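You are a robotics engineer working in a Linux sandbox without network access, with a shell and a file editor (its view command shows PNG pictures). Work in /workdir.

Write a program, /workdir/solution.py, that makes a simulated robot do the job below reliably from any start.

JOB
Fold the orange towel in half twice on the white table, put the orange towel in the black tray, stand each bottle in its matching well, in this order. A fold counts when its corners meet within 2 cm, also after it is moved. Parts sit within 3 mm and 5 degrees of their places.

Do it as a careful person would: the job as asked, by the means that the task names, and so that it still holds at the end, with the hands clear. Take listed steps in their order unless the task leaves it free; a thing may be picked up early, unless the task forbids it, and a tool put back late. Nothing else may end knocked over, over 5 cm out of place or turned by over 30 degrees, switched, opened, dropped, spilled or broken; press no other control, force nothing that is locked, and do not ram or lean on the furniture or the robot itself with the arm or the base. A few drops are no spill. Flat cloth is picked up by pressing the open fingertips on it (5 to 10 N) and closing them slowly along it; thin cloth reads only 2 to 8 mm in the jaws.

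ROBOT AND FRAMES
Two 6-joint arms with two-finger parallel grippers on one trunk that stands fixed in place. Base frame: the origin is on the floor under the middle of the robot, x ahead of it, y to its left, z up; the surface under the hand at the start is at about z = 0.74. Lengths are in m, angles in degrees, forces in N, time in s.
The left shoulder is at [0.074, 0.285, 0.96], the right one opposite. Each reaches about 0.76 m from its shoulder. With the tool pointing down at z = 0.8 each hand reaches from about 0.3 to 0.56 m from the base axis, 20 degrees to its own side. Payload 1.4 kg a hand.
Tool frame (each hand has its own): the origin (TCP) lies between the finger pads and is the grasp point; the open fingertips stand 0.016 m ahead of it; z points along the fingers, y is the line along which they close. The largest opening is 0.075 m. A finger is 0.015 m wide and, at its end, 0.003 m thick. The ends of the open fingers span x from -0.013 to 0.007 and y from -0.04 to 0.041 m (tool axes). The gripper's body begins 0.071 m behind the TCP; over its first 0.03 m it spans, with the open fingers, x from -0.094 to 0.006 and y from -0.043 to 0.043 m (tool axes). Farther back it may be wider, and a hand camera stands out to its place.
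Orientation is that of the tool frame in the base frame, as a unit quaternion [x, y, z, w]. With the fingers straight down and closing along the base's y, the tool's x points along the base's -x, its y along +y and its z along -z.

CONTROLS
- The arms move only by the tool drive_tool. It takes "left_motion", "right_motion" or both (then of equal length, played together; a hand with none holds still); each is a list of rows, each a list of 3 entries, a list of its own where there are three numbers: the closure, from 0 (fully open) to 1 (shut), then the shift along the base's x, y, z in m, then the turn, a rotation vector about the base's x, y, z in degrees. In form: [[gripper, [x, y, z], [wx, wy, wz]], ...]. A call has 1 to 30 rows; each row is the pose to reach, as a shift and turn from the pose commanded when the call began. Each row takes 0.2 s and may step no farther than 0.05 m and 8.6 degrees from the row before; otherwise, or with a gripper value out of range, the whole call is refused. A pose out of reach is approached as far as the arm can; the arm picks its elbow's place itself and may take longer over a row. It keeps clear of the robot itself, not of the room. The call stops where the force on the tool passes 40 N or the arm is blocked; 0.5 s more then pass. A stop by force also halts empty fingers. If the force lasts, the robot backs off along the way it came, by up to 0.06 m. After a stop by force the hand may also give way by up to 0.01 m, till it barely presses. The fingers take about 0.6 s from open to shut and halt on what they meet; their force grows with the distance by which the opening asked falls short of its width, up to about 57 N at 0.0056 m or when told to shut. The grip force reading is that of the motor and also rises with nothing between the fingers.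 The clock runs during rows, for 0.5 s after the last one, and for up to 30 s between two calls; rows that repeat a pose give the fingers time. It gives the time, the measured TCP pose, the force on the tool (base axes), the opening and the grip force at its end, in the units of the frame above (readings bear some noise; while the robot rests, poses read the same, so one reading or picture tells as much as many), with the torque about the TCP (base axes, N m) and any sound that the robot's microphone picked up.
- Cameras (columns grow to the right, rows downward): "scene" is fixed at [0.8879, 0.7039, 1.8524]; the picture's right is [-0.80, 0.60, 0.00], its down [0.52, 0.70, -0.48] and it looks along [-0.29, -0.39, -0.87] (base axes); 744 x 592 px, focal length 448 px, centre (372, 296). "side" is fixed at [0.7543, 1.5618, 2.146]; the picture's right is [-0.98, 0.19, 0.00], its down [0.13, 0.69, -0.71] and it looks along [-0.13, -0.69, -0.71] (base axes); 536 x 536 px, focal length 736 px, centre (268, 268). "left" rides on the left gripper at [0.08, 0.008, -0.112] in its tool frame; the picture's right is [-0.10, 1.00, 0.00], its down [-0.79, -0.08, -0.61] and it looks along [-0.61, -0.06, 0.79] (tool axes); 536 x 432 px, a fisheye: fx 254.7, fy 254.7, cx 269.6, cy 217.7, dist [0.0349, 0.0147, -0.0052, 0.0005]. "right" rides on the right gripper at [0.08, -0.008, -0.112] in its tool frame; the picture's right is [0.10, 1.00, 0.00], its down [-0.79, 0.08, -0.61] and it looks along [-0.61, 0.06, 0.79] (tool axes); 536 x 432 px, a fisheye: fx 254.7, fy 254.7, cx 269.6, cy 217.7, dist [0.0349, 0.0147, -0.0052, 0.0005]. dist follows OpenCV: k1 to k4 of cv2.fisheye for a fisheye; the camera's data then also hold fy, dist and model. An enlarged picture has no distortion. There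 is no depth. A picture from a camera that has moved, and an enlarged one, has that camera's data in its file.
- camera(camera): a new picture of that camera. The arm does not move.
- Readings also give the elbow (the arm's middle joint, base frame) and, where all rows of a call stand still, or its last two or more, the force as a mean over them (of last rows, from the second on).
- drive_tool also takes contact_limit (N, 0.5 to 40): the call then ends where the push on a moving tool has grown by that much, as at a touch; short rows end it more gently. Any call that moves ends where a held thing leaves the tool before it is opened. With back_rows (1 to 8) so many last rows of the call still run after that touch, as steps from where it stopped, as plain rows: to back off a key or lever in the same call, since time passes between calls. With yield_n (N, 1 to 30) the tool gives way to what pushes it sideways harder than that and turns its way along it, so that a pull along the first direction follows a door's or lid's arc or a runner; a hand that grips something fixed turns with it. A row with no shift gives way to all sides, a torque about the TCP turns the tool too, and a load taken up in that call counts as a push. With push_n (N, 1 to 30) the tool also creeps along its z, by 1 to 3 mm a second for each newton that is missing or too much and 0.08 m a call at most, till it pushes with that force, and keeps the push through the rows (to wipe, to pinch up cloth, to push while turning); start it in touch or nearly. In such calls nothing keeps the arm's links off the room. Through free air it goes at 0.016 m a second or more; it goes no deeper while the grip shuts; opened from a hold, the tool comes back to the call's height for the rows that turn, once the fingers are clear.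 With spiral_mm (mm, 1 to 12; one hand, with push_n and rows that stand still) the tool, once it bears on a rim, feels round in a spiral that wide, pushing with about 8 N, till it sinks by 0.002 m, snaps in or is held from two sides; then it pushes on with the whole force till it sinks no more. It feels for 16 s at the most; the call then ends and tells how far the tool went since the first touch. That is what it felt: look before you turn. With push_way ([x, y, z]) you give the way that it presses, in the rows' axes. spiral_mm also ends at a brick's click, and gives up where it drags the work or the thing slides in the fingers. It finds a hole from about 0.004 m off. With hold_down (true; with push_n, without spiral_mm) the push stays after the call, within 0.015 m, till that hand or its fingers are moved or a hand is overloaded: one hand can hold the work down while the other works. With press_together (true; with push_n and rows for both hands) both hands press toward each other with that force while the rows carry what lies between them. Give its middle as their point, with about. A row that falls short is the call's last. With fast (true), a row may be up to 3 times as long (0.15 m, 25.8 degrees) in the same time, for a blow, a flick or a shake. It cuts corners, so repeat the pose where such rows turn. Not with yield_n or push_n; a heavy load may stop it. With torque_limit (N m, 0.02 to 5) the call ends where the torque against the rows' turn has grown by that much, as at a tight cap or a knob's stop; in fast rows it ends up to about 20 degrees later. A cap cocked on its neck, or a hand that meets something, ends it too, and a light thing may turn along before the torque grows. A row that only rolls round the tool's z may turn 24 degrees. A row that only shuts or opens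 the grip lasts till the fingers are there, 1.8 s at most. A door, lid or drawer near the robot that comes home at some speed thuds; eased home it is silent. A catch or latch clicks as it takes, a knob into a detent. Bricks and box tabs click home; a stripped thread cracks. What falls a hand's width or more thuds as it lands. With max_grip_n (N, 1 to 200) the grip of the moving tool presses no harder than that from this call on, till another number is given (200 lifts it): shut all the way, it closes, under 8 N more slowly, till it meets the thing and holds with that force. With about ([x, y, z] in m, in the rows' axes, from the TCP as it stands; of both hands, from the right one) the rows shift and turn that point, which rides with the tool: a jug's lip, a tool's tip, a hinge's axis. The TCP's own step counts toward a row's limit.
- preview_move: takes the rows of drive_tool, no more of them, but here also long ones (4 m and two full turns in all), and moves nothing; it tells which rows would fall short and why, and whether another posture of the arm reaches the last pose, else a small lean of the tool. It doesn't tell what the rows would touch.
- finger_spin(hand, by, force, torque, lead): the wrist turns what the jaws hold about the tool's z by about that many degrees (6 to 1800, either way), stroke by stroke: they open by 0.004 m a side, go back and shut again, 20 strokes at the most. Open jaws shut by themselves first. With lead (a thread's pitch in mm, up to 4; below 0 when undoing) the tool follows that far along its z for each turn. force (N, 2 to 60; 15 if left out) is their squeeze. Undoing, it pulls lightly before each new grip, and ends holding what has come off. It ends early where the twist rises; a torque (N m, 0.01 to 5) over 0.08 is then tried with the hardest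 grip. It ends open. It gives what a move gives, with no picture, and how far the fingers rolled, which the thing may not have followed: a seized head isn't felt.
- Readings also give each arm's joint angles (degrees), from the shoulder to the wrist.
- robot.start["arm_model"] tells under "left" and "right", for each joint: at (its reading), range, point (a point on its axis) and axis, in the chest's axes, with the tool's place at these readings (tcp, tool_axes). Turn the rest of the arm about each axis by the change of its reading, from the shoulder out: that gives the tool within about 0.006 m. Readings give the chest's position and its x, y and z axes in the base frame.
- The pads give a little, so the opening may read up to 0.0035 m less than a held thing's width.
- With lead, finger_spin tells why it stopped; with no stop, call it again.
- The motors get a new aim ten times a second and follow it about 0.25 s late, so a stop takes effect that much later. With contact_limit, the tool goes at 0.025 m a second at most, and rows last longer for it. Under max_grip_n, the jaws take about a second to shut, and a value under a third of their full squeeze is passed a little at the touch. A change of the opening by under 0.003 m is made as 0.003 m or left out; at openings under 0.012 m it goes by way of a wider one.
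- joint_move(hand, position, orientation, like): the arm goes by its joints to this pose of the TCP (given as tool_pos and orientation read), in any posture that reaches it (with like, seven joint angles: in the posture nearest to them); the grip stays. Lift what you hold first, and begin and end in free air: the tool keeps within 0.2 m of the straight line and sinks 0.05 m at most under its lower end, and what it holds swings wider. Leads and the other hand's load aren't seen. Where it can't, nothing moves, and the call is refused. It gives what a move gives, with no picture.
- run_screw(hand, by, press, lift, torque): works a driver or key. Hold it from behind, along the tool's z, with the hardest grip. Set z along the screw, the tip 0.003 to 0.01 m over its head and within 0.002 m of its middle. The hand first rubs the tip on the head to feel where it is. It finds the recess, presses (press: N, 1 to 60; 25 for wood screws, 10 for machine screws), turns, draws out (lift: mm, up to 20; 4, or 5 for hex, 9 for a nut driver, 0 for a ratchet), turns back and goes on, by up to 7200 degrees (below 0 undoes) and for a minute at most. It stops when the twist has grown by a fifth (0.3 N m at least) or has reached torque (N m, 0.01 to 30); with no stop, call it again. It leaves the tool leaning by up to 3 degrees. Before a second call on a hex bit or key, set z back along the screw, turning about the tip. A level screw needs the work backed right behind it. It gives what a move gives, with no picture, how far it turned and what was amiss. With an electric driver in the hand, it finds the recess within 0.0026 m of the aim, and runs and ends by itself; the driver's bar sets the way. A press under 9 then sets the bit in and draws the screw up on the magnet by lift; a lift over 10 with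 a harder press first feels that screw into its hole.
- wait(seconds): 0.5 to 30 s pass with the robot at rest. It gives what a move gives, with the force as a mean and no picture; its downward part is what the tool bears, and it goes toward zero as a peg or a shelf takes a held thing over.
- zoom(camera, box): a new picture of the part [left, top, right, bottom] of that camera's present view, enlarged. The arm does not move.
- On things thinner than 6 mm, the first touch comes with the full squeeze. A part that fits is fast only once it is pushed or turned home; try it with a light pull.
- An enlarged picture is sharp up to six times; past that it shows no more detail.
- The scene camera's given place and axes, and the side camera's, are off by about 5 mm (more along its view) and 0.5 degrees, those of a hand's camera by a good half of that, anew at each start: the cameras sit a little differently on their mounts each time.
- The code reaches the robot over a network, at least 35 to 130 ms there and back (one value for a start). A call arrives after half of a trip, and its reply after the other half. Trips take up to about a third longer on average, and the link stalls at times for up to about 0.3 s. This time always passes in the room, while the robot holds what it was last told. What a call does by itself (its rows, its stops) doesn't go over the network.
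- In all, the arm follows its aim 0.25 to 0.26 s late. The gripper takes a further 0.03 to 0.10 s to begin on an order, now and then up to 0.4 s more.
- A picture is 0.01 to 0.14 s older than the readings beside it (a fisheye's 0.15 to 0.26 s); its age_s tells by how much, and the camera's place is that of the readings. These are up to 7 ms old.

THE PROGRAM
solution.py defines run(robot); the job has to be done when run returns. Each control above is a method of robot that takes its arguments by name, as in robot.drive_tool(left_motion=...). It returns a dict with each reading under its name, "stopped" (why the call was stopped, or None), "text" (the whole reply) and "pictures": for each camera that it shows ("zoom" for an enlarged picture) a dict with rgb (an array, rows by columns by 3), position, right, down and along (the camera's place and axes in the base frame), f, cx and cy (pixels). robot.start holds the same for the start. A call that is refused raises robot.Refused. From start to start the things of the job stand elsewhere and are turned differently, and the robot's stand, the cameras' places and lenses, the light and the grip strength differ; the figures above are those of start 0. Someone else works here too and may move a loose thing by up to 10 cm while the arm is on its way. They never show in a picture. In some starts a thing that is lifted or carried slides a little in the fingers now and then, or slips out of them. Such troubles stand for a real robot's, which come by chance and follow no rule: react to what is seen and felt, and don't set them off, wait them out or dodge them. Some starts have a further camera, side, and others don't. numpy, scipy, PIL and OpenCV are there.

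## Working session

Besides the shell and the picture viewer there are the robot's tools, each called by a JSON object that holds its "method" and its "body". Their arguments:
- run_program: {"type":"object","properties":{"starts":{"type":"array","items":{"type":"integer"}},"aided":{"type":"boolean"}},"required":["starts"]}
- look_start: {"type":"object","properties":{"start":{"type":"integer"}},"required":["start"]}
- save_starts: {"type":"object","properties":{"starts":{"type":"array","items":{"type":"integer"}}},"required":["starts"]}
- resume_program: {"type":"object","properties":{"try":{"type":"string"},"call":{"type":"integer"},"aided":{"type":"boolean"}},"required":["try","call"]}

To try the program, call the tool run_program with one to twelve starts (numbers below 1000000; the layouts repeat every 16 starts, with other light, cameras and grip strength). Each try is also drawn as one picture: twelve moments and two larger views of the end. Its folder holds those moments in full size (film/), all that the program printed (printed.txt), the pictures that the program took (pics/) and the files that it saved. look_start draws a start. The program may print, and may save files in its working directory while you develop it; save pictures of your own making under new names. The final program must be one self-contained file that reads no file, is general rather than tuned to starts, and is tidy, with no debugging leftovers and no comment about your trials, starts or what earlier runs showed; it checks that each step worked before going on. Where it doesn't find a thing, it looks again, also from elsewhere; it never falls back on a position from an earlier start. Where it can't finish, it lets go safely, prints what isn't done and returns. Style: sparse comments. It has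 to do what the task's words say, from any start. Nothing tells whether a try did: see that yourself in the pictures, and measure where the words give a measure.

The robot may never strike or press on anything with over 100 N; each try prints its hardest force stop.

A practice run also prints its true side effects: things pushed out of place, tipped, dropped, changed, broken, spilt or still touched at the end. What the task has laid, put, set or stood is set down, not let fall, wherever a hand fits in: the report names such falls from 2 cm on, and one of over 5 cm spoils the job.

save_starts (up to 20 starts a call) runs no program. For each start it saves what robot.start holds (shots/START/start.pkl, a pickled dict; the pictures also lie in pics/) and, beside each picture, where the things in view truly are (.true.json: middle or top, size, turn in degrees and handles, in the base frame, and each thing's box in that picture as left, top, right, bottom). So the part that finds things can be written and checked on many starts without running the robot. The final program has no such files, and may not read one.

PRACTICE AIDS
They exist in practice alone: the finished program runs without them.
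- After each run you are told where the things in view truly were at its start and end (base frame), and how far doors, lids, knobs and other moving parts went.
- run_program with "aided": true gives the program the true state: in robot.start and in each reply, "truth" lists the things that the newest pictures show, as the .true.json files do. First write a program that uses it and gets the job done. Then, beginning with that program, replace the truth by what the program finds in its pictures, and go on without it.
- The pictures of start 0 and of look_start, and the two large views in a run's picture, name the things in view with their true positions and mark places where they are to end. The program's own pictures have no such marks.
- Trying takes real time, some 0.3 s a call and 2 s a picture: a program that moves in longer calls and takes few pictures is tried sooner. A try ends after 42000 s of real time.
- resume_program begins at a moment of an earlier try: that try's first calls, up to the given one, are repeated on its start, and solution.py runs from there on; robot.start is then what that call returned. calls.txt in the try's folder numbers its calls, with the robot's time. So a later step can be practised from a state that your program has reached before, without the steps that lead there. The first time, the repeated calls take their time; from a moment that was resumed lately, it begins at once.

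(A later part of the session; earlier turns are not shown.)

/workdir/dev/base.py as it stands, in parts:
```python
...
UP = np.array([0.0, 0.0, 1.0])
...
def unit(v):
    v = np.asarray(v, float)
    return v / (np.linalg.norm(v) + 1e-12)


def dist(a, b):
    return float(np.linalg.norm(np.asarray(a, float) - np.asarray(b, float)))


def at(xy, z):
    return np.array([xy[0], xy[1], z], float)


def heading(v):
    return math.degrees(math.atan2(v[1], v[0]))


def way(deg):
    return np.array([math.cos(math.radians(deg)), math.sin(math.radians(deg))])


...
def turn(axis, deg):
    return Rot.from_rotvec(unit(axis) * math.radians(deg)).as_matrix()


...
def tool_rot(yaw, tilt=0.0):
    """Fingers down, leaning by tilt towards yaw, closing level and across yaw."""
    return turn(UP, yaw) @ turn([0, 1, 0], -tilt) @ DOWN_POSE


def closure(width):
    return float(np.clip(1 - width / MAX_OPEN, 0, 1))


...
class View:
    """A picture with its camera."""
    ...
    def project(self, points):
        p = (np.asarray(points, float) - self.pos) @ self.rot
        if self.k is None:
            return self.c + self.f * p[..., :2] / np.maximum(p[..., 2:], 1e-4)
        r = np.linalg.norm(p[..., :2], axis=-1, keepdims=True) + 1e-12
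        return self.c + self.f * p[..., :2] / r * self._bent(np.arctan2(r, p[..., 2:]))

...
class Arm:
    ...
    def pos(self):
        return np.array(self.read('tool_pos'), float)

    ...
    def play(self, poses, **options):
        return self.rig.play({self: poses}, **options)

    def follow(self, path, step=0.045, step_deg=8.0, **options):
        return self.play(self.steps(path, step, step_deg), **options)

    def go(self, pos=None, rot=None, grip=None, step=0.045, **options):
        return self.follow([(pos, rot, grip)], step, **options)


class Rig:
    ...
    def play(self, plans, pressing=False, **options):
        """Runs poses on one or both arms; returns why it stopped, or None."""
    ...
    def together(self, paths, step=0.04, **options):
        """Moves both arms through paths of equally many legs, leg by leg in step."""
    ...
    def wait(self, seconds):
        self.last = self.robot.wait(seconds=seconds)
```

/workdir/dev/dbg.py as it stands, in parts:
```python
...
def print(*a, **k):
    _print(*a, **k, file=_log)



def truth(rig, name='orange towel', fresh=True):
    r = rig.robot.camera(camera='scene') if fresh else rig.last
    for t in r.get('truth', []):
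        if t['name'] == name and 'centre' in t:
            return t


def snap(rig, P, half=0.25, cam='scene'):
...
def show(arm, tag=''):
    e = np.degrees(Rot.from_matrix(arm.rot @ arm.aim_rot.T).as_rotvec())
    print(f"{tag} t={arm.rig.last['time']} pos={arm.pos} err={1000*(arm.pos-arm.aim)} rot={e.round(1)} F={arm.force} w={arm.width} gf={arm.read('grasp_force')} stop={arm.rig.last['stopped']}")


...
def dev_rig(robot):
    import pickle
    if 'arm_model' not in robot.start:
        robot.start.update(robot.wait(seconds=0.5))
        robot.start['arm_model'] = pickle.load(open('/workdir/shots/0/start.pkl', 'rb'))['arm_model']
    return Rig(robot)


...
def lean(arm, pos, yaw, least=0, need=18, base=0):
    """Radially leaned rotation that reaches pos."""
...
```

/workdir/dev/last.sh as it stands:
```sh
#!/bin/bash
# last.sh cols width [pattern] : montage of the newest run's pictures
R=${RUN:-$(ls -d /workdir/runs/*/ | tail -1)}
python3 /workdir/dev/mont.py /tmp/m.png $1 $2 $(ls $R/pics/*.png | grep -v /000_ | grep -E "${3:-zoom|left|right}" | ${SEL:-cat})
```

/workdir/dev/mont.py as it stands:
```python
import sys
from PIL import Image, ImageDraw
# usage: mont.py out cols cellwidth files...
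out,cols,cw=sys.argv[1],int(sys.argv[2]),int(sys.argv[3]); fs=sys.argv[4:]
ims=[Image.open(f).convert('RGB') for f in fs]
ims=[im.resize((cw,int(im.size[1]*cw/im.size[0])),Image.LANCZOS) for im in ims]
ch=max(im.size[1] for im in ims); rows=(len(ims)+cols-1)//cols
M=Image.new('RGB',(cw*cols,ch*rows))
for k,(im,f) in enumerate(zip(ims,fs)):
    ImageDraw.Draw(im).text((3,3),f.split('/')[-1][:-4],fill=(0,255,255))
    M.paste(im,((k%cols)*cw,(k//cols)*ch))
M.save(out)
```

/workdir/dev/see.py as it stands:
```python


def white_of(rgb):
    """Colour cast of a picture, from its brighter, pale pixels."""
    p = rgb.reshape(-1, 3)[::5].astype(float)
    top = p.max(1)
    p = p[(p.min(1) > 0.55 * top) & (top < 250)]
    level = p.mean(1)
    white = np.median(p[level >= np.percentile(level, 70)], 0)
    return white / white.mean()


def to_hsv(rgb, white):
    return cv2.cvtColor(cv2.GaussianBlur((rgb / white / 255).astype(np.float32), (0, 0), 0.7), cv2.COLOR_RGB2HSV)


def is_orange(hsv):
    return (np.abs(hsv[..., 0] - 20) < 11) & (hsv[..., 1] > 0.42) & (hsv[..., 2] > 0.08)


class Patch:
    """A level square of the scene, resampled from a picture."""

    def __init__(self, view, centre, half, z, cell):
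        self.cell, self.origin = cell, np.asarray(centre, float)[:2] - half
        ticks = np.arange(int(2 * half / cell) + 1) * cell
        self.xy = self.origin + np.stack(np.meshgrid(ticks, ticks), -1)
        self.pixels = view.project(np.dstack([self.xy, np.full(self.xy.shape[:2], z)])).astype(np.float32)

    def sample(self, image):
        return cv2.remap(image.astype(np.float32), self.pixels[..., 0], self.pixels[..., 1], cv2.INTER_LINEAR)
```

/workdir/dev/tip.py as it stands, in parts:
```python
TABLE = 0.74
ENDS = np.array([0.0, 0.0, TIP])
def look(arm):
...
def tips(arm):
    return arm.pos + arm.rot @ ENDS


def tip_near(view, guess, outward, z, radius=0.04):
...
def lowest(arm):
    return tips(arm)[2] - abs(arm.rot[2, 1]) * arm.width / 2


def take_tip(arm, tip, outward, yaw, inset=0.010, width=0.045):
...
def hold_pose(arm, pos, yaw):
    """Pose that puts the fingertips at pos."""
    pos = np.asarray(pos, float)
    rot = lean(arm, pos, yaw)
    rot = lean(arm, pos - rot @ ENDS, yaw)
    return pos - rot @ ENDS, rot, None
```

View /tmp/m.png

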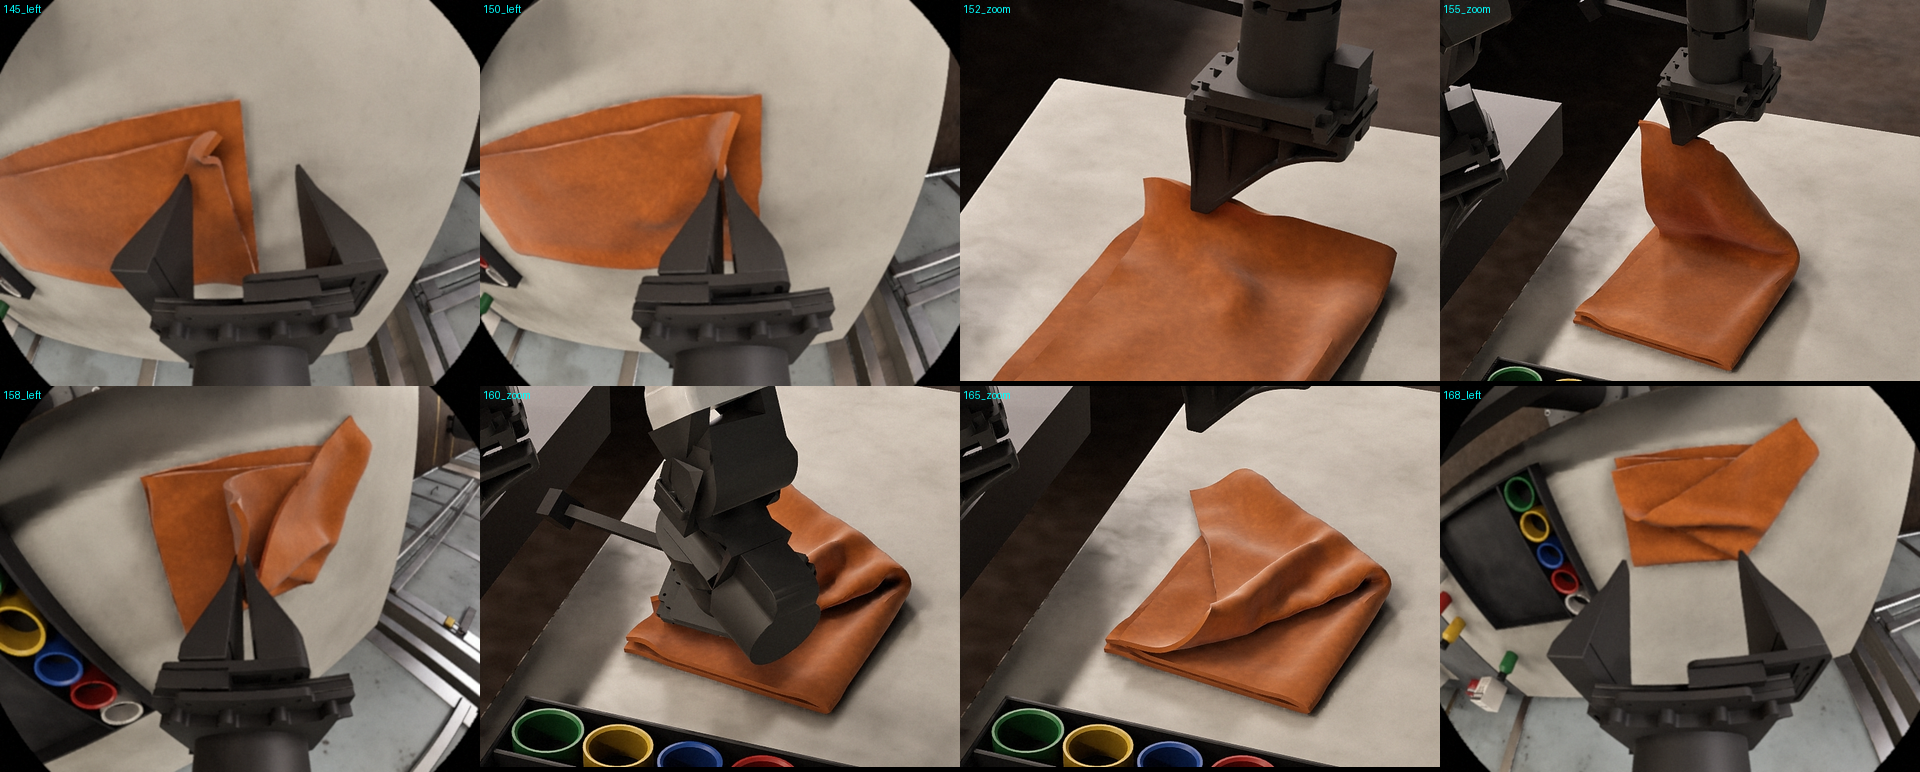

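```bash
cd /workdir; cat >> dev/tip.py <<'EOF'


def take(arm, tip, outward, offset, R, width):
    """Pinch with the middle of the fingertips at tip + offset."""
    tcp = lambda xy, z: at(xy, z + abs(R[2, 1]) * width / 2) - R @ ENDS
    arm.follow([(tcp(tip + offset, 0.85), lean(arm, tcp(tip, 0.85), heading(-R[:, 0])), closure(width)), (tcp(tip + offset, 0.785), R, None)], step=0.035)
    seen = tip_near(look(arm), tip, outward, TABLE + 0.008)
    print('  hover', arm.hand, 'moved', 1000 * (seen - tip))
    tip = seen
    aim = tip + offset + (arm.aim - arm.pos)[:2]
    deep = TABLE - 0.014
    for k in range(4):
        arm.follow([(tcp(aim, 0.768), R, None)], step=0.02)
        arm.follow([(tcp(aim, deep), R, None)], step=0.008, pressing=True)
        floor = lowest(arm)
        tip = tip_near(look(arm), tip, outward, floor + 0.007, 0.03)
        miss = tip + offset - tips(arm)[:2]
        show(arm, 'touch'); print('  floor', floor, 'miss', 1000 * miss)
        if np.linalg.norm(miss) < 0.005 and floor - deep > 0.005:
            break
        aim = aim + miss
        deep = floor - 0.011
        arm.go(arm.aim + UP * (floor + 0.025 - deep), step=0.02)
    arm.floor = floor
    arm.play([(arm.aim - UP * abs(R[2, 1]) * width / 2, arm.aim_rot, 1.0)] * 2, pressing=True, max_grip_n=40)
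    arm.go(at(aim, floor + 0.025) - R @ ENDS, step=0.02)
    show(arm, 'held')
    return arm.width > 0.001


def spread(rig):
    T = truth(rig); C = np.array(T['own_corners']); print('  corners rel', (1000 * (C - C.mean(0))).round(0).tolist(), C.mean(0), T['top_z'], T['lies_open'])
    return C
EOF
cat > dev/e13.py <<'EOF'
def run(robot):
    rig = dev_rig(robot); L, R = rig.left, rig.right
    C = spread(rig)[:, :2]
    a, b = (C[1] + C[2]) / 2, (C[0] + C[3]) / 2
    u = unit(b - a); v = np.array([u[1], -u[0]])
    h = heading(v)
    k = a + v * 0.175
    take(R, k, unit(v - u), -v * 0.018, lean(R, at(k, 0.76), h, need=28), 0.05)
    snap(rig, at(k, 0.77), 0.08)
    a = spread(rig)[1:3, :2].mean(0)
    take_tip(L, a, unit(-v - u), h + 45, 0.016, 0.06)
    snap(rig, at(a + v * 0.09, 0.78), 0.15); spread(rig)
    gap = dist(tips(L)[:2], tips(R)[:2]); print('gap', gap)
    m0 = (tips(L) + tips(R))[:2] / 2
    def both(*legs, step=0.03):
        rig.together({arm: [hold_pose(arm, at(np.array(m) + way(hh) * gap / 2 * (1 if arm is R else -1), z), hh + (45 if arm is L else 0)) for m, z, hh in legs] for arm in (L, R)}, step)
    xe, ym = 0.20, 0.21
    both((m0 + [-0.01, 0.04], 0.88, h - 10), ((0.32, ym), 1.0, h - 40), ((0.25, ym), 1.10, -75), ((xe, ym), 1.135, -90))
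    rig.wait(1)
    snap(rig, [0.25, ym, 0.93], 0.25); spread(rig)
    both(*[((xe + d, ym), z, -90) for d, z in ((0.07, 1.075), (0.15, 1.01), (0.28, 0.90), (0.2, 0.87))])
    snap(rig, [0.35, ym, 0.8], 0.2); spread(rig)
    look(L); look(R)
EOF
cat > dev/b.sh <<'EOF'
#!/bin/bash
cd /workdir; cat dev/base.py dev/see.py dev/dbg.py dev/tip.py dev/$1.py > solution.py
EOF
chmod +x dev/b.sh; dev/b.sh e13
```

```text
(no output)
```

{"method": "resume_program", "body": {"try": "018_start7", "call": 112, "aided": true}}

```text
start 7: the program ran to its end; ended at 215 s after 40 calls; force stops 1, the hardest at 48 N; side effects: pk towel is still touched; picture: runs/023_start7/film.png
truly, at the start (base frame, m): orange towel middle [0.398, 0.407, 0.759], its own corners [[0.324, 0.462, 0.743], [0.294, 0.348, 0.743], [0.573, 0.357, 0.745], [0.408, 0.523, 0.743]], 31% lying open; white table top [0.55, 0.115, 0.74], turned -90.0 degrees; black tray top [0.37, -0.108, 0.744], turned -90.0 degrees; glaze bottle middle [0.327, -0.305, 0.795], turned 20.0 degrees; polish bottle middle [0.395, -0.37, 0.795], turned 10.0 degrees; sealant bottle middle [0.257, -0.414, 0.79], turned 83.0 degrees; compound bottle middle [0.481, -0.403, 0.79], turned 16.0 degrees; wax bottle middle [0.638, -0.307, 0.785], turned 86.0 degrees; black tray middle [0.37, -0.075, 0.755], turned -90.0 degrees
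truly, at the end (base frame, m): orange towel middle [0.289, 0.25, 0.92], its own corners [[0.211, 0.236, 0.778], [0.237, 0.273, 1.068], [0.243, 0.273, 1.057], [0.248, 0.208, 0.759]], 12% lying open; white table top [0.55, 0.115, 0.74], turned -90.0 degrees; black tray top [0.37, -0.108, 0.744], turned -90.0 degrees; glaze bottle middle [0.327, -0.305, 0.795], turned 20.0 degrees; polish bottle middle [0.395, -0.37, 0.795], turned 10.0 degrees; sealant bottle middle [0.257, -0.414, 0.79], turned 83.0 degrees; compound bottle middle [0.481, -0.403, 0.79], turned 16.0 degrees; wax bottle middle [0.638, -0.307, 0.785], turned 86.0 degrees; black tray middle [0.37, -0.075, 0.755], turned -90.0 degrees
```

```bash
cd /workdir; cat runs/023_start7/log.txt | grep -v '^  towel' | cut -c1-220; SEL="tail -12" dev/last.sh 4 480
```

```text
  corners rel [[18.0, 166.0, 10.0], [-16.0, -172.0, 4.0], [-17.0, -175.0, -6.0], [13.0, 180.0, -6.0]] [0.2885 0.3405 0.7495] 0.768 0.52
  hover right moved [0.7143 9.2857]
touch t=185.5 pos=[0.4245 0.1576 0.7726] err=[ 0.2949 -2.4605 22.8948] rot=[0.1 0.3 0.6] F=[-0.4 -2.   6.9] w=0.051 gf=0.5 stop=None
  floor 0.7484231030129279 miss [-11.4976  -4.2446]
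touch t=190.1 pos=[0.4125 0.1543 0.7731] err=[-0.2075 -1.5158 11.9717] rot=[0.1 0.3 0.6] F=[-0.3 -1.3  4.7] w=0.0512 gf=0.4 stop=None
  floor 0.7489614960780256 miss [ 0.9024 -1.5446]
held t=192.5 pos=[0.4124 0.1538 0.7834] err=[-0.3075 -2.0158 -4.6887] rot=[0.4 0.7 0.3] F=[-0.1 -0.9 -0.8] w=0.003 gf=51.2 stop=None
  corners rel [[22.0, 166.0, 10.0], [-18.0, -173.0, 3.0], [-21.0, -174.0, -7.0], [17.0, 181.0, -6.0]] [0.291 0.333 0.75 ] 0.768 0.51
  hover left moved [-0.25 -8.  ]
   ! left 199.9  [ 0.6425  0.1763 15.4   ] 0.5 left hand out of reach, approached as far as the arm can: row 5 (row 5: the arm would meet the other arm; short by 0.005 m and 0.0 degrees)
touch t=201.0 pos=[0.2848 0.1606 0.7574] err=[ 0.5425  0.1763 15.4   ] rot=[ 0.3 -0.4  0.2] F=[-1.5  0.6 10.7] w=0.0595 gf=0.0 stop=None
  floor 0.741375313481975 miss [-2.0185  1.3833]
held t=205.6 pos=[0.2832 0.1629 0.7855] err=[-1.0575  2.4763  3.1247] rot=[ 0.5 -0.2  0.3] F=[ 0.6  0.6 -1.7] w=0.0063 gf=46.1 stop=None
  corners rel [[14.0, 158.0, -4.0], [-11.0, -164.0, 18.0], [-10.0, -163.0, 5.0], [8.0, 170.0, -20.0]] [0.2893 0.3263 0.7627] 0.791 0.48
gap 0.13176528239122065
   lean: margin only left [0.2329 0.2736 1.1   ] 16.867911377712872 42
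   lean: margin only left [0.2224 0.2753 1.1119] 14.753399837304784 44
   lean: margin only left [0.2    0.2759 1.135 ] 9.568940279749526 52
   lean: margin only left [0.1876 0.278  1.1449] 1.4464095298217359 48
   lean: margin only right [0.2671 0.1464 1.1   ] -18.353152429113123 20
   lean: margin only right [0.2647 0.1414 1.115 ] -18.30157095233352 20
   lean: margin only right [0.2    0.1441 1.135 ] -42.576218477314455 20
   lean: margin only right [0.1984 0.1389 1.15  ] -42.54698201916386 22
   ! left 209.3 astray [ 51.4177 -13.4012 -70.1061] 31.5 right hand out of reach, approached as far as the arm can: row 13 (row 13: joint 6 at its end (1 is at the shoulder); short by 0.006 m and 2.0 degrees)
   ! right 209.3 astray [106.802   11.799  -77.4349] 30.5 right hand out of reach, approached as far as the arm can: row 13 (row 13: joint 6 at its end (1 is at the shoulder); short by 0.006 m and 2.0 degrees)
  corners rel [[-21.0, -7.0, -138.0], [3.0, 21.0, 152.0], [9.0, 21.0, 141.0], [10.0, -34.0, -156.0]] [0.2303 0.2482 0.9128] 1.088 0.12
   lean: margin only right [0.27   0.1441 1.075 ] -34.143397601989506 20
   lean: margin only right [0.2677 0.1392 1.09  ] -34.10780815679277 20
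   lean: margin only right [0.35   0.1441 1.01  ] -25.905144883738245 18
   lean: margin only right [0.3473 0.14   1.0252] -25.871968246482112 18
   lean: margin only right [0.48   0.1441 0.9   ] -15.485902390004043 16
   lean: margin only right [0.477  0.1409 0.9154] -15.460064079712168 16
   lean: margin only right [0.4    0.1441 0.87  ] -21.49485539444572 18
   lean: margin only right [0.397  0.1402 0.8852] -21.462616333073527 18
   ! left 212.1 astray [-156.3      -7.7826  192.3   ] 40.4 right hand out of reach, approached as far as the arm can: row 1 (row 1: joint 6 at its end (1 is at the shoulder); short by 0.01 m and 7.0 degrees)
   ! right 212.1 astray [-91.7945  10.0085 187.8831] 29.7 right hand out of reach, approached as far as the arm can: row 1 (row 1: joint 6 at its end (1 is at the shoulder); short by 0.01 m and 7.0 degrees)
  corners rel [[-23.0, -12.0, -137.0], [3.0, 26.0, 153.0], [9.0, 26.0, 141.0], [13.0, -40.0, -156.0]] [0.2345 0.2475 0.9155] 1.09 0.12
```

View /tmp/m.png

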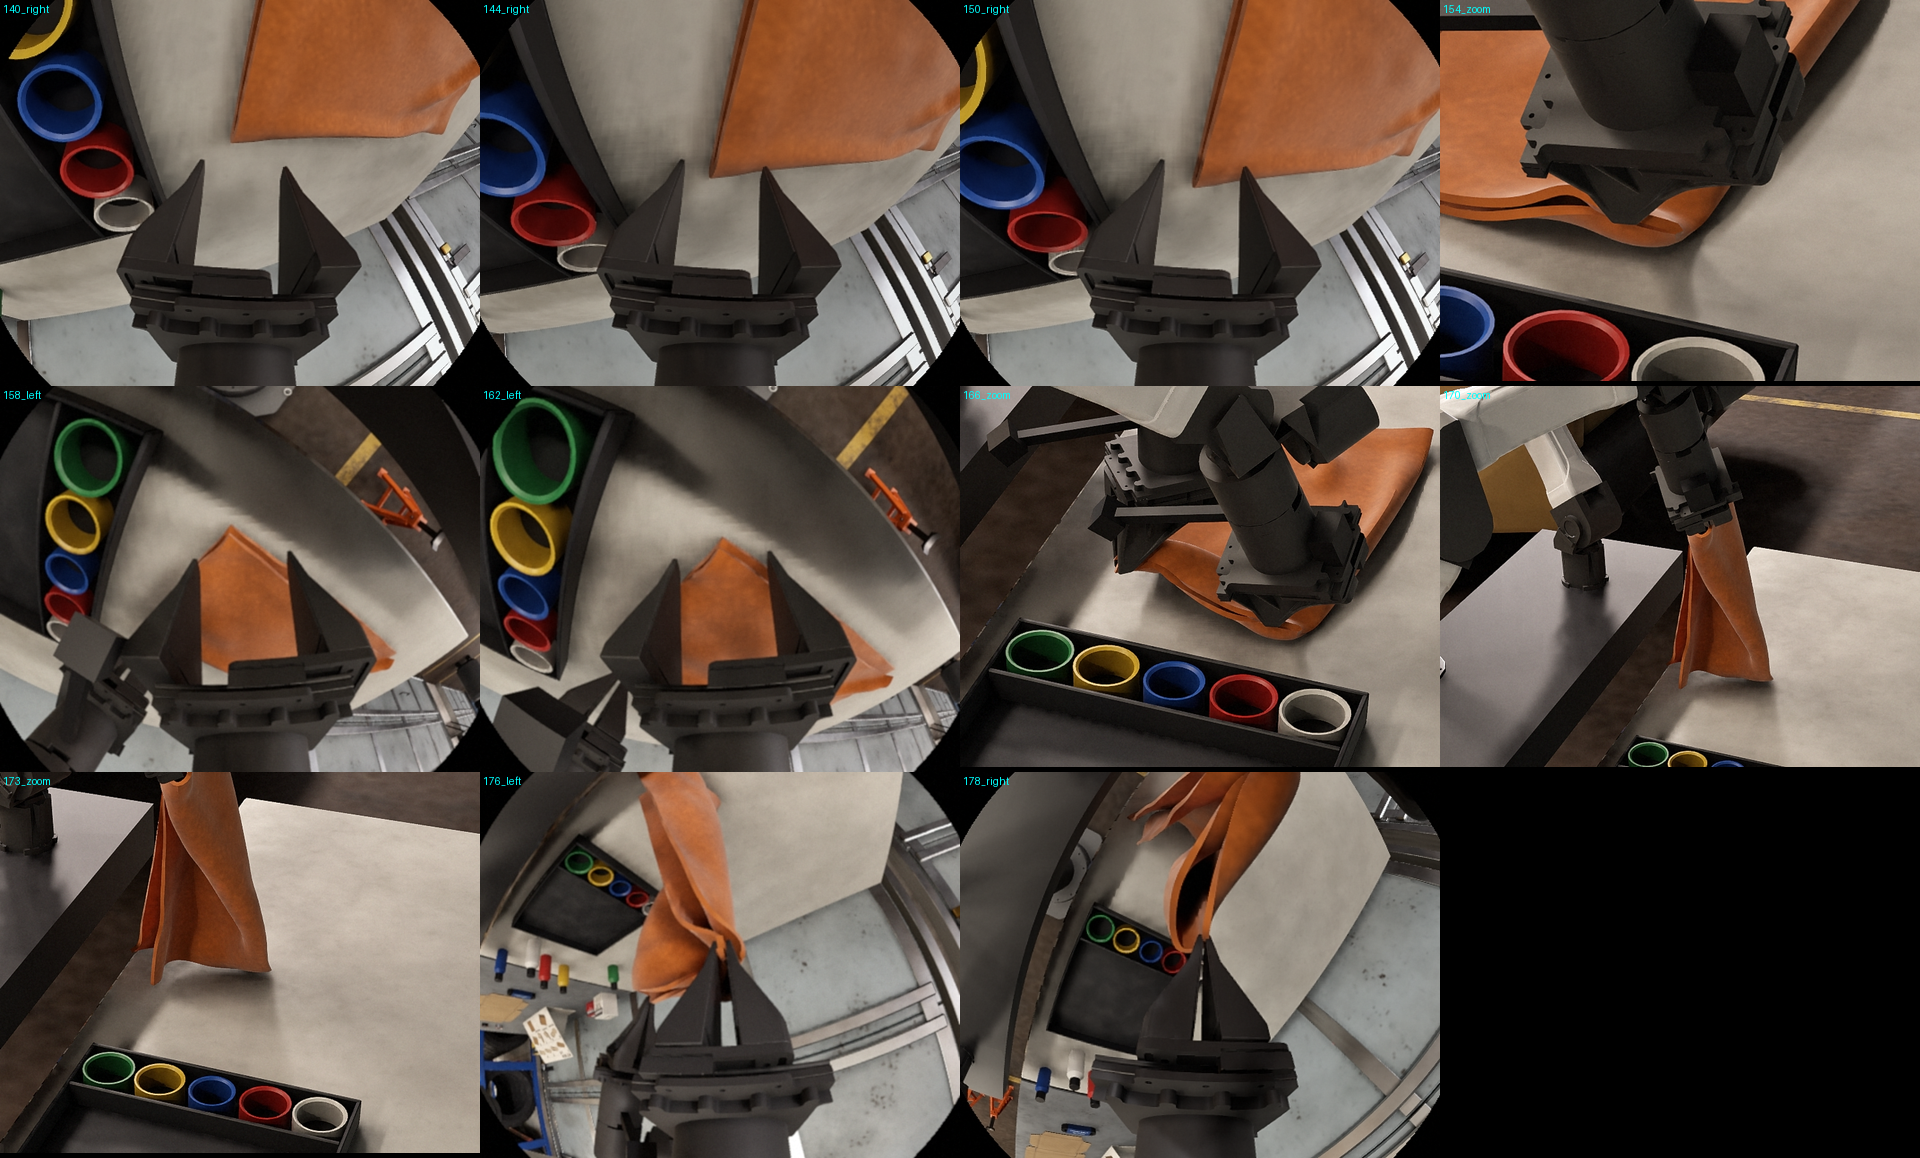

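```bash
cd /workdir; cat > dev/e14.py <<'EOF'
def run(robot):
    rig = dev_rig(robot); L, R = rig.left, rig.right
    C = spread(rig)[:, :2]
    a, b = C[2], C[3]
    u = unit(b - a); v = np.array([u[1], -u[0]])
    p = b + v * SIDE - u * INSET
    yaw = heading(v)
    rot = lambda lean: turn(at(v, 0), lean) @ tool_rot(yaw)
    R0 = rot(-BANK)
    low = W / 2 * math.sin(math.radians(BANK))
    tcp = lambda xy, z, Rr: at(xy, z) - Rr @ ENDS
    L.go(tcp(p, 0.85, R0), R0, closure(W))
    L.go(tcp(p, 0.77 + low, R0))
    L.go(tcp(p, 0.726 + low, R0), step=0.008, pressing=True); show(L); print(lowest(L))
    look(L)
    L.play([(L.aim - UP * low, L.aim_rot, 1.0)] * 2, pressing=True, max_grip_n=40); show(L)
    L.go(tcp(p, 0.77, R0), step=0.02); look(L)
    snap(rig, at(p, 0.77), 0.12); C = spread(rig)[:, :2]
    a = C[2]; g = tips(L)[:2]
    n = (g - a) @ u
    m = g - u * n / 2
    pose = lambda s, h, lean: (tcp(m + u * s, 0.75 + h, rot(lean)), rot(lean), None)
    L.follow([pose(*q) for q in ARC[:3]], step=0.03)
    snap(rig, at(m, 0.82), 0.2)
    L.follow([pose(*q) for q in ARC[3:]], step=0.03)
    snap(rig, at(m, 0.82), 0.2)
    look(L)
    L.follow([pose(-n / 2 + 0.005, 0.022, 45)], step=0.02); show(L)
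    look(L); spread(rig)
    L.go(grip=0.6); L.go(L.aim + UP * 0.03 - at(u, 0) * 0.04, step=0.02); L.go(at(m - u * 0.08, 0.95), rot(0), 0)
    snap(rig, at(m - u * 0.09, 0.78), 0.15); spread(rig)
    look(L)
SIDE, INSET, BANK, W = 0.075, 0.012, 25, 0.06
ARC = [(0.13, 0.07, -15), (0.06, 0.11, 0), (-0.01, 0.11, 15), (-0.08, 0.09, 30), (-0.14, 0.055, 45)]
EOF
dev/b.sh e14
cat > dev/r.sh <<'EOF'
#!/bin/bash
# r.sh n cols width : log and last n pictures of the newest run
R=$(ls -d /workdir/runs/*/ | tail -1); grep -v '^  towel' $R/log.txt | cut -c1-200; SEL="tail -${1:-8}" /workdir/dev/last.sh ${2:-4} ${3:-400}
EOF
chmod +x dev/r.sh
```

```text
(no output)
```

{"method": "resume_program", "body": {"try": "018_start7", "call": 112, "aided": true}}

```text
start 7: the program ran to its end; ended at 201 s after 30 calls; force stops 0; side effects: none; picture: runs/024_start7/film.png
truly, at the start (base frame, m): orange towel middle [0.398, 0.407, 0.759], its own corners [[0.324, 0.462, 0.743], [0.294, 0.348, 0.743], [0.573, 0.357, 0.745], [0.408, 0.523, 0.743]], 31% lying open; white table top [0.55, 0.115, 0.74], turned -90.0 degrees; black tray top [0.37, -0.108, 0.744], turned -90.0 degrees; glaze bottle middle [0.327, -0.305, 0.795], turned 20.0 degrees; polish bottle middle [0.395, -0.37, 0.795], turned 10.0 degrees; sealant bottle middle [0.257, -0.414, 0.79], turned 83.0 degrees; compound bottle middle [0.481, -0.403, 0.79], turned 16.0 degrees; wax bottle middle [0.638, -0.307, 0.785], turned 86.0 degrees; black tray middle [0.37, -0.075, 0.755], turned -90.0 degrees
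truly, at the end (base frame, m): orange towel middle [0.368, 0.243, 0.753], its own corners [[0.274, 0.176, 0.756], [0.273, 0.166, 0.749], [0.273, 0.164, 0.743], [0.28, 0.172, 0.765]], 26% lying open; white table top [0.55, 0.115, 0.74], turned -90.0 degrees; black tray top [0.37, -0.108, 0.744], turned -90.0 degrees; glaze bottle middle [0.327, -0.305, 0.795], turned 20.0 degrees; polish bottle middle [0.395, -0.37, 0.795], turned 10.0 degrees; sealant bottle middle [0.257, -0.414, 0.79], turned 83.0 degrees; compound bottle middle [0.481, -0.403, 0.79], turned 16.0 degrees; wax bottle middle [0.638, -0.307, 0.785], turned 86.0 degrees; black tray middle [0.37, -0.075, 0.755], turned -90.0 degrees
```

```bash
cd /workdir; dev/r.sh 9 5 380
```

```text
  corners rel [[18.0, 166.0, 10.0], [-16.0, -172.0, 4.0], [-17.0, -175.0, -6.0], [13.0, 180.0, -6.0]] [0.2885 0.3405 0.7495] 0.768 0.52
 t=181.2 pos=[0.375  0.5101 0.7682] err=[-1.2898  1.6526 15.0205] rot=[ 0.4 -0.2  0.4] F=[-1.8 -0.8  5.7] w=0.0597 gf=0.1 stop=None
0.7412204116713593
 t=184.2 pos=[0.3756 0.5125 0.7594] err=[-0.6898  4.0526 18.8991] rot=[0.3 0.1 0.6] F=[-5.4 -3.2  7. ] w=0.0073 gf=14.8 stop=None
  corners rel [[15.0, 164.0, 9.0], [-16.0, -171.0, -0.0], [-17.0, -174.0, -10.0], [17.0, 181.0, 2.0]] [0.2898 0.34   0.7532] 0.773 0.5
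 t=194.2 pos=[0.3457 0.1534 0.7844] err=[ 0.7375 -0.1651  1.0863] rot=[-0.7 -0.8 -0.1] F=[-2.2  3.  -0.1] w=0.0037 gf=48.6 stop=None
  corners rel [[-2.0, 7.0, 3.0], [-3.0, -3.0, -4.0], [-3.0, -5.0, -10.0], [7.0, 0.0, 13.0]] [0.2757 0.1688 0.7535] 0.783 0.26
  corners rel [[-1.0, 7.0, 3.0], [-2.0, -3.0, -4.0], [-2.0, -5.0, -10.0], [5.0, 3.0, 12.0]] [0.275  0.1695 0.7532] 0.778 0.26
```

View /tmp/m.png

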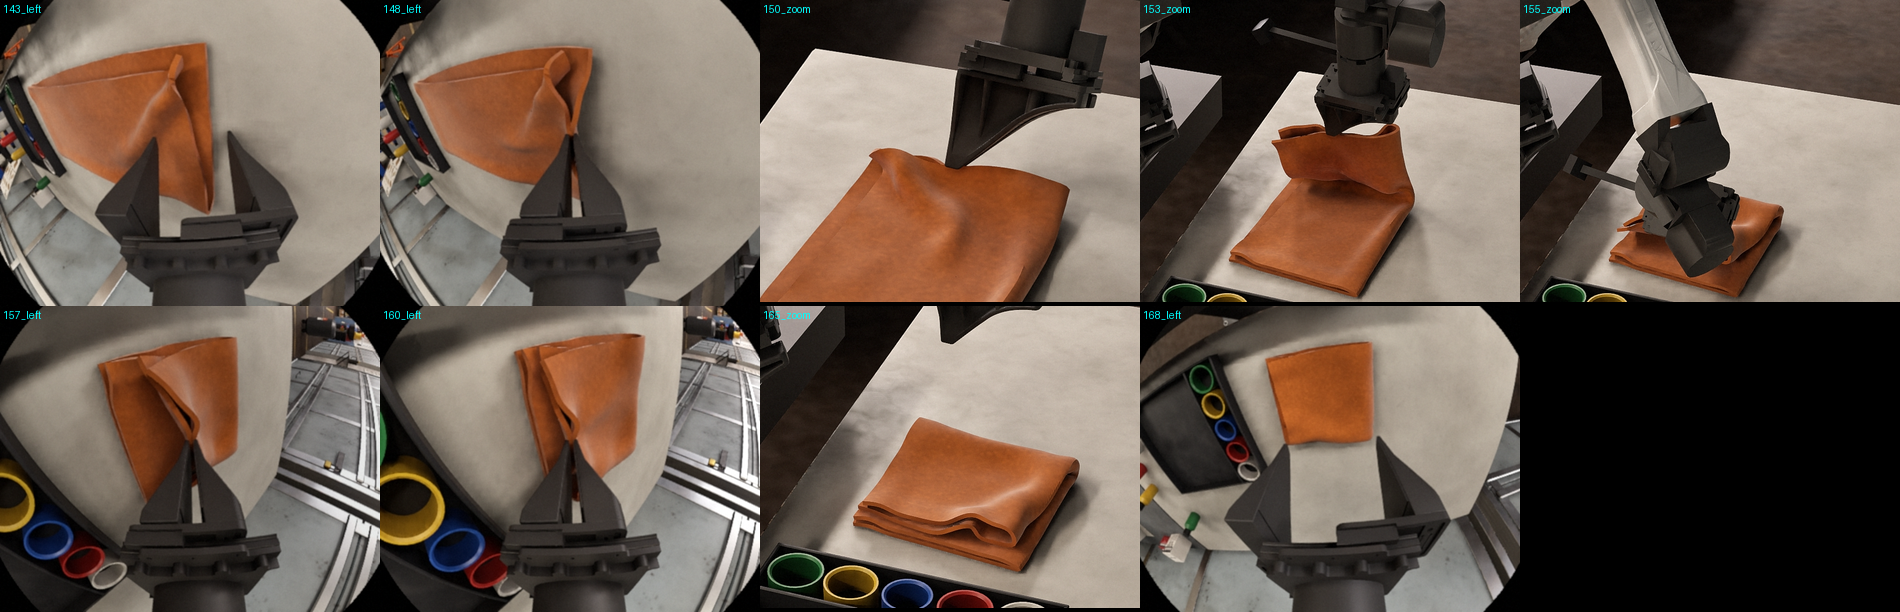

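```bash
cd /workdir
cat dev/t_top.py; python3 - <<'EOF'
import json,glob,numpy as np
np.set_printoptions(precision=3,suppress=True,linewidth=200)
for s in range(16):
    T={}
    for f in glob.glob(f'shots/{s}/pics/*.true.json'):
        d=json.load(open(f)); d=[v for v in d.values() if isinstance(v,list)][0] if isinstance(d,dict) else d
        for t in d: T[t['name']]=t
    tb=T['white table']['top']; o=np.array([tb[0]-.355,tb[1]-.035])
    t=T['orange towel']
    print(s,o,(np.array(t['own_corners'])[:,:2]-o).round(2).tolist(),[c[2] for c in t['own_corners']],t['top_z'],t['lies_open'])
EOF
```

```text
import sys,pickle,json,os; sys.path.insert(0,'dev')
from base import *
tiles=[]
for i in range(16):
    s=pickle.load(open(f'shots/{i}/start.pkl','rb'))
    t=json.load(open(f'shots/{i}/pics/000_scene.true.json'))['things'][0]
    c=np.array(t['centre'])
    row=[]
    cams=sorted(['scene','side'],key=lambda k:s['pictures'][k]['position'][1])
    for cam in cams:
        v=View(s['pictures'][cam]); u=v.project(c); h=0.17*v.f/np.linalg.norm(c-v.pos)
        k=125/h; M=np.array([[k,0,125-k*u[0]],[0,k,110-k*u[1]]])
        im=cv2.warpAffine(v.rgb,M,(250,220),flags=cv2.INTER_CUBIC)
        for j,p in enumerate(t['own_corners']):
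            q=M@np.r_[v.project(p),1]; cv2.circle(im,tuple(int(a) for a in q),3,(0,255,255),1); cv2.putText(im,str(j),(int(q[0])+4,int(q[1])+12),0,0.4,(0,255,255))
        cv2.putText(im,str(i),(3,14),0,0.5,(0,0,255)); row.append(im)
    tiles.append(np.hstack(row))
cv2.imwrite('/tmp/m.png',np.vstack([np.hstack(tiles[k:k+4]) for k in range(0,16,4)])[...,::-1])
0 [0.195 0.03 ] [[0.2, 0.25], [0.1, 0.19], [0.36, 0.06], [0.24, 0.3]] [0.743, 0.743, 0.746, 0.747] 0.813 0.35
1 [0.245 0.03 ] [[0.25, 0.31], [0.14, 0.27], [0.36, 0.15], [0.3, 0.36]] [0.743, 0.743, 0.745, 0.744] 0.806 0.31
2 [0.145 0.13 ] [[0.24, 0.25], [0.16, 0.15], [0.41, 0.07], [0.27, 0.27]] [0.743, 0.743, 0.746, 0.753] 0.805 0.31
3 [0.245 0.03 ] [[0.15, 0.28], [0.14, 0.16], [0.43, 0.18], [0.23, 0.33]] [0.743, 0.743, 0.745, 0.745] 0.806 0.33
4 [ 0.295 -0.02 ] [[0.22, 0.31], [0.12, 0.25], [0.38, 0.16], [0.28, 0.38]] [0.743, 0.743, 0.745, 0.744] 0.815 0.34
5 [ 0.145 -0.02 ] [[0.19, 0.33], [0.1, 0.24], [0.38, 0.17], [0.25, 0.37]] [0.743, 0.743, 0.746, 0.746] 0.81 0.3
6 [0.245 0.03 ] [[0.2, 0.32], [0.1, 0.25], [0.35, 0.12], [0.24, 0.37]] [0.743, 0.743, 0.746, 0.746] 0.804 0.35
7 [0.195 0.08 ] [[0.13, 0.38], [0.1, 0.27], [0.38, 0.28], [0.21, 0.44]] [0.743, 0.743, 0.745, 0.743] 0.816 0.31
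8 [0.245 0.13 ] [[0.18, 0.25], [0.18, 0.14], [0.45, 0.15], [0.26, 0.32]] [0.743, 0.743, 0.746, 0.744] 0.801 0.37
9 [ 0.295 -0.02 ] [[0.24, 0.3], [0.15, 0.22], [0.39, 0.1], [0.27, 0.33]] [0.744, 0.743, 0.745, 0.745] 0.801 0.33
10 [0.145 0.13 ] [[0.15, 0.36], [0.14, 0.25], [0.43, 0.26], [0.24, 0.44]] [0.743, 0.743, 0.745, 0.743] 0.8 0.36
11 [0.295 0.08 ] [[0.15, 0.33], [0.07, 0.22], [0.35, 0.16], [0.18, 0.35]] [0.744, 0.743, 0.745, 0.747] 0.803 0.32
12 [0.295 0.08 ] [[0.22, 0.31], [0.16, 0.2], [0.44, 0.21], [0.29, 0.36]] [0.743, 0.743, 0.746, 0.743] 0.804 0.36
13 [ 0.295 -0.02 ] [[0.15, 0.26], [0.07, 0.17], [0.3, 0.12], [0.17, 0.28]] [0.743, 0.743, 0.743, 0.757] 0.805 0.29
14 [0.295 0.08 ] [[0.17, 0.28], [0.1, 0.17], [0.38, 0.17], [0.22, 0.34]] [0.743, 0.743, 0.745, 0.744] 0.808 0.3
15 [0.195 0.08 ] [[0.24, 0.31], [0.13, 0.24], [0.4, 0.15], [0.27, 0.36]] [0.743, 0.743, 0.747, 0.745] 0.803 0.34
```

```bash
cd /workdir; python3 dev/t_top.py
```

```text
(no output)
```

View /tmp/m.png

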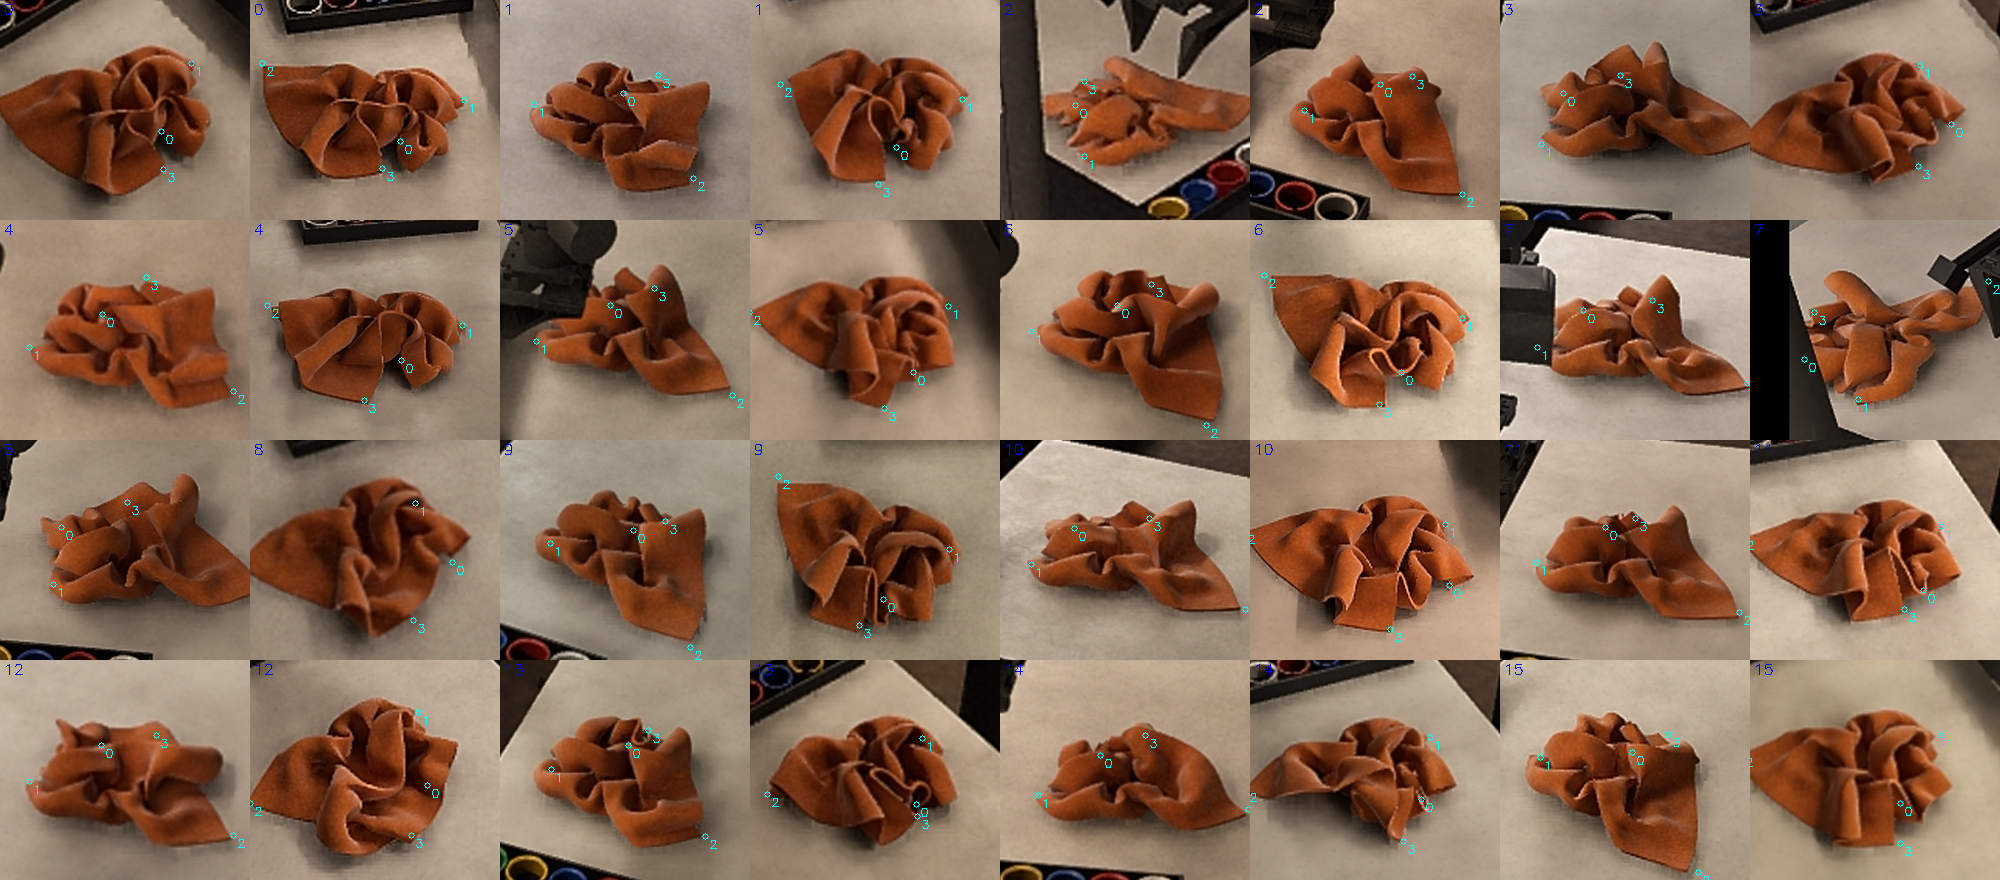

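```bash
cd /workdir; ls runs; for d in runs/00[5-8]_*; do echo $d $(ls $d/pics | grep -c left); done; ls runs/008_start7/pics | head -30; cat runs/008_start7/pics/000_left.json
```

```text
002_start3
003_start2
004_start2
005_start18
005_start2
005_start34
005_start50
005_start66
005_start82
007_start114
007_start18
007_start2
007_start34
007_start50
007_start66
007_start82
007_start98
008_start0
008_start1
008_start12
008_start5
008_start7
009_start7
010_start7
011_start7
012_start7
013_start7
014_start7
015_start7
016_start7
017_start7
018_start7
019_start7
020_start7
021_start7
022_start7
023_start7
024_start7
runs/005_start18 2
runs/005_start2 2
runs/005_start34 2
runs/005_start50 2
runs/005_start66 2
runs/005_start82 2
runs/007_start114 6
runs/007_start18 6
runs/007_start2 6
runs/007_start34 6
runs/007_start50 6
runs/007_start66 6
runs/007_start82 6
runs/007_start98 6
runs/008_start0 18
runs/008_start1 18
runs/008_start12 18
runs/008_start5 18
runs/008_start7 18
000_left.json
000_left.png
000_right.json
000_right.png
000_scene.json
000_scene.png
000_side.json
000_side.png
005_left.json
005_left.png
019_left.json
019_left.png
033_left.json
033_left.png
047_left.json
047_left.png
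061_left.json
061_left.png
075_left.json
075_left.png
089_left.json
089_left.png
102_left.json
102_left.png
{"position": [0.1895, 0.0552, 1.0686], "right": [0.0997, 0.995, -0.0022], "down": [0.7797, -0.0768, 0.6215], "along": [0.6183, -0.0637, -0.7834], "f": 254.7, "cx": 269.6, "cy": 217.7, "fy": 254.7, "dist": [0.0349, 0.0147, -0.0052, 0.0005], "model": "fisheye", "age_s": 0.227}
```

```bash
cd /workdir; cat > dev/top.py <<'EOF'
import sys,json,glob; sys.path.insert(0,'/workdir/dev')
from base import *
def load(f):
    j=json.load(open(f[:-4]+'.json')); j['rgb']=cv2.imread(f)[...,::-1]; return View(j)
def top(v,c,half=0.3,n=240,z=0.745):
    t=np.linspace(half,-half,n)
    P=np.stack([c[0]+t[:,None]+0*t[None],c[1]+t[None]+0*t[:,None],np.full((n,n),z)],-1)
    u=v.project(P).astype(np.float32)
    return cv2.remap(v.rgb,u[...,0],u[...,1],cv2.INTER_LINEAR)
if __name__=='__main__':
    rows=[]
    for d in sys.argv[1:]:
        fs=sorted(glob.glob(d+'/pics/*_left.png'))[1:]
        vs=[load(f) for f in fs]
        rows.append(np.hstack([top(v,v.pos[:2]+[0.13,0]) for v in vs]))
    cv2.imwrite('/tmp/m.png',np.vstack(rows)[...,::-1])
EOF
python3 dev/top.py runs/008_*
```

```text
(no output)
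```

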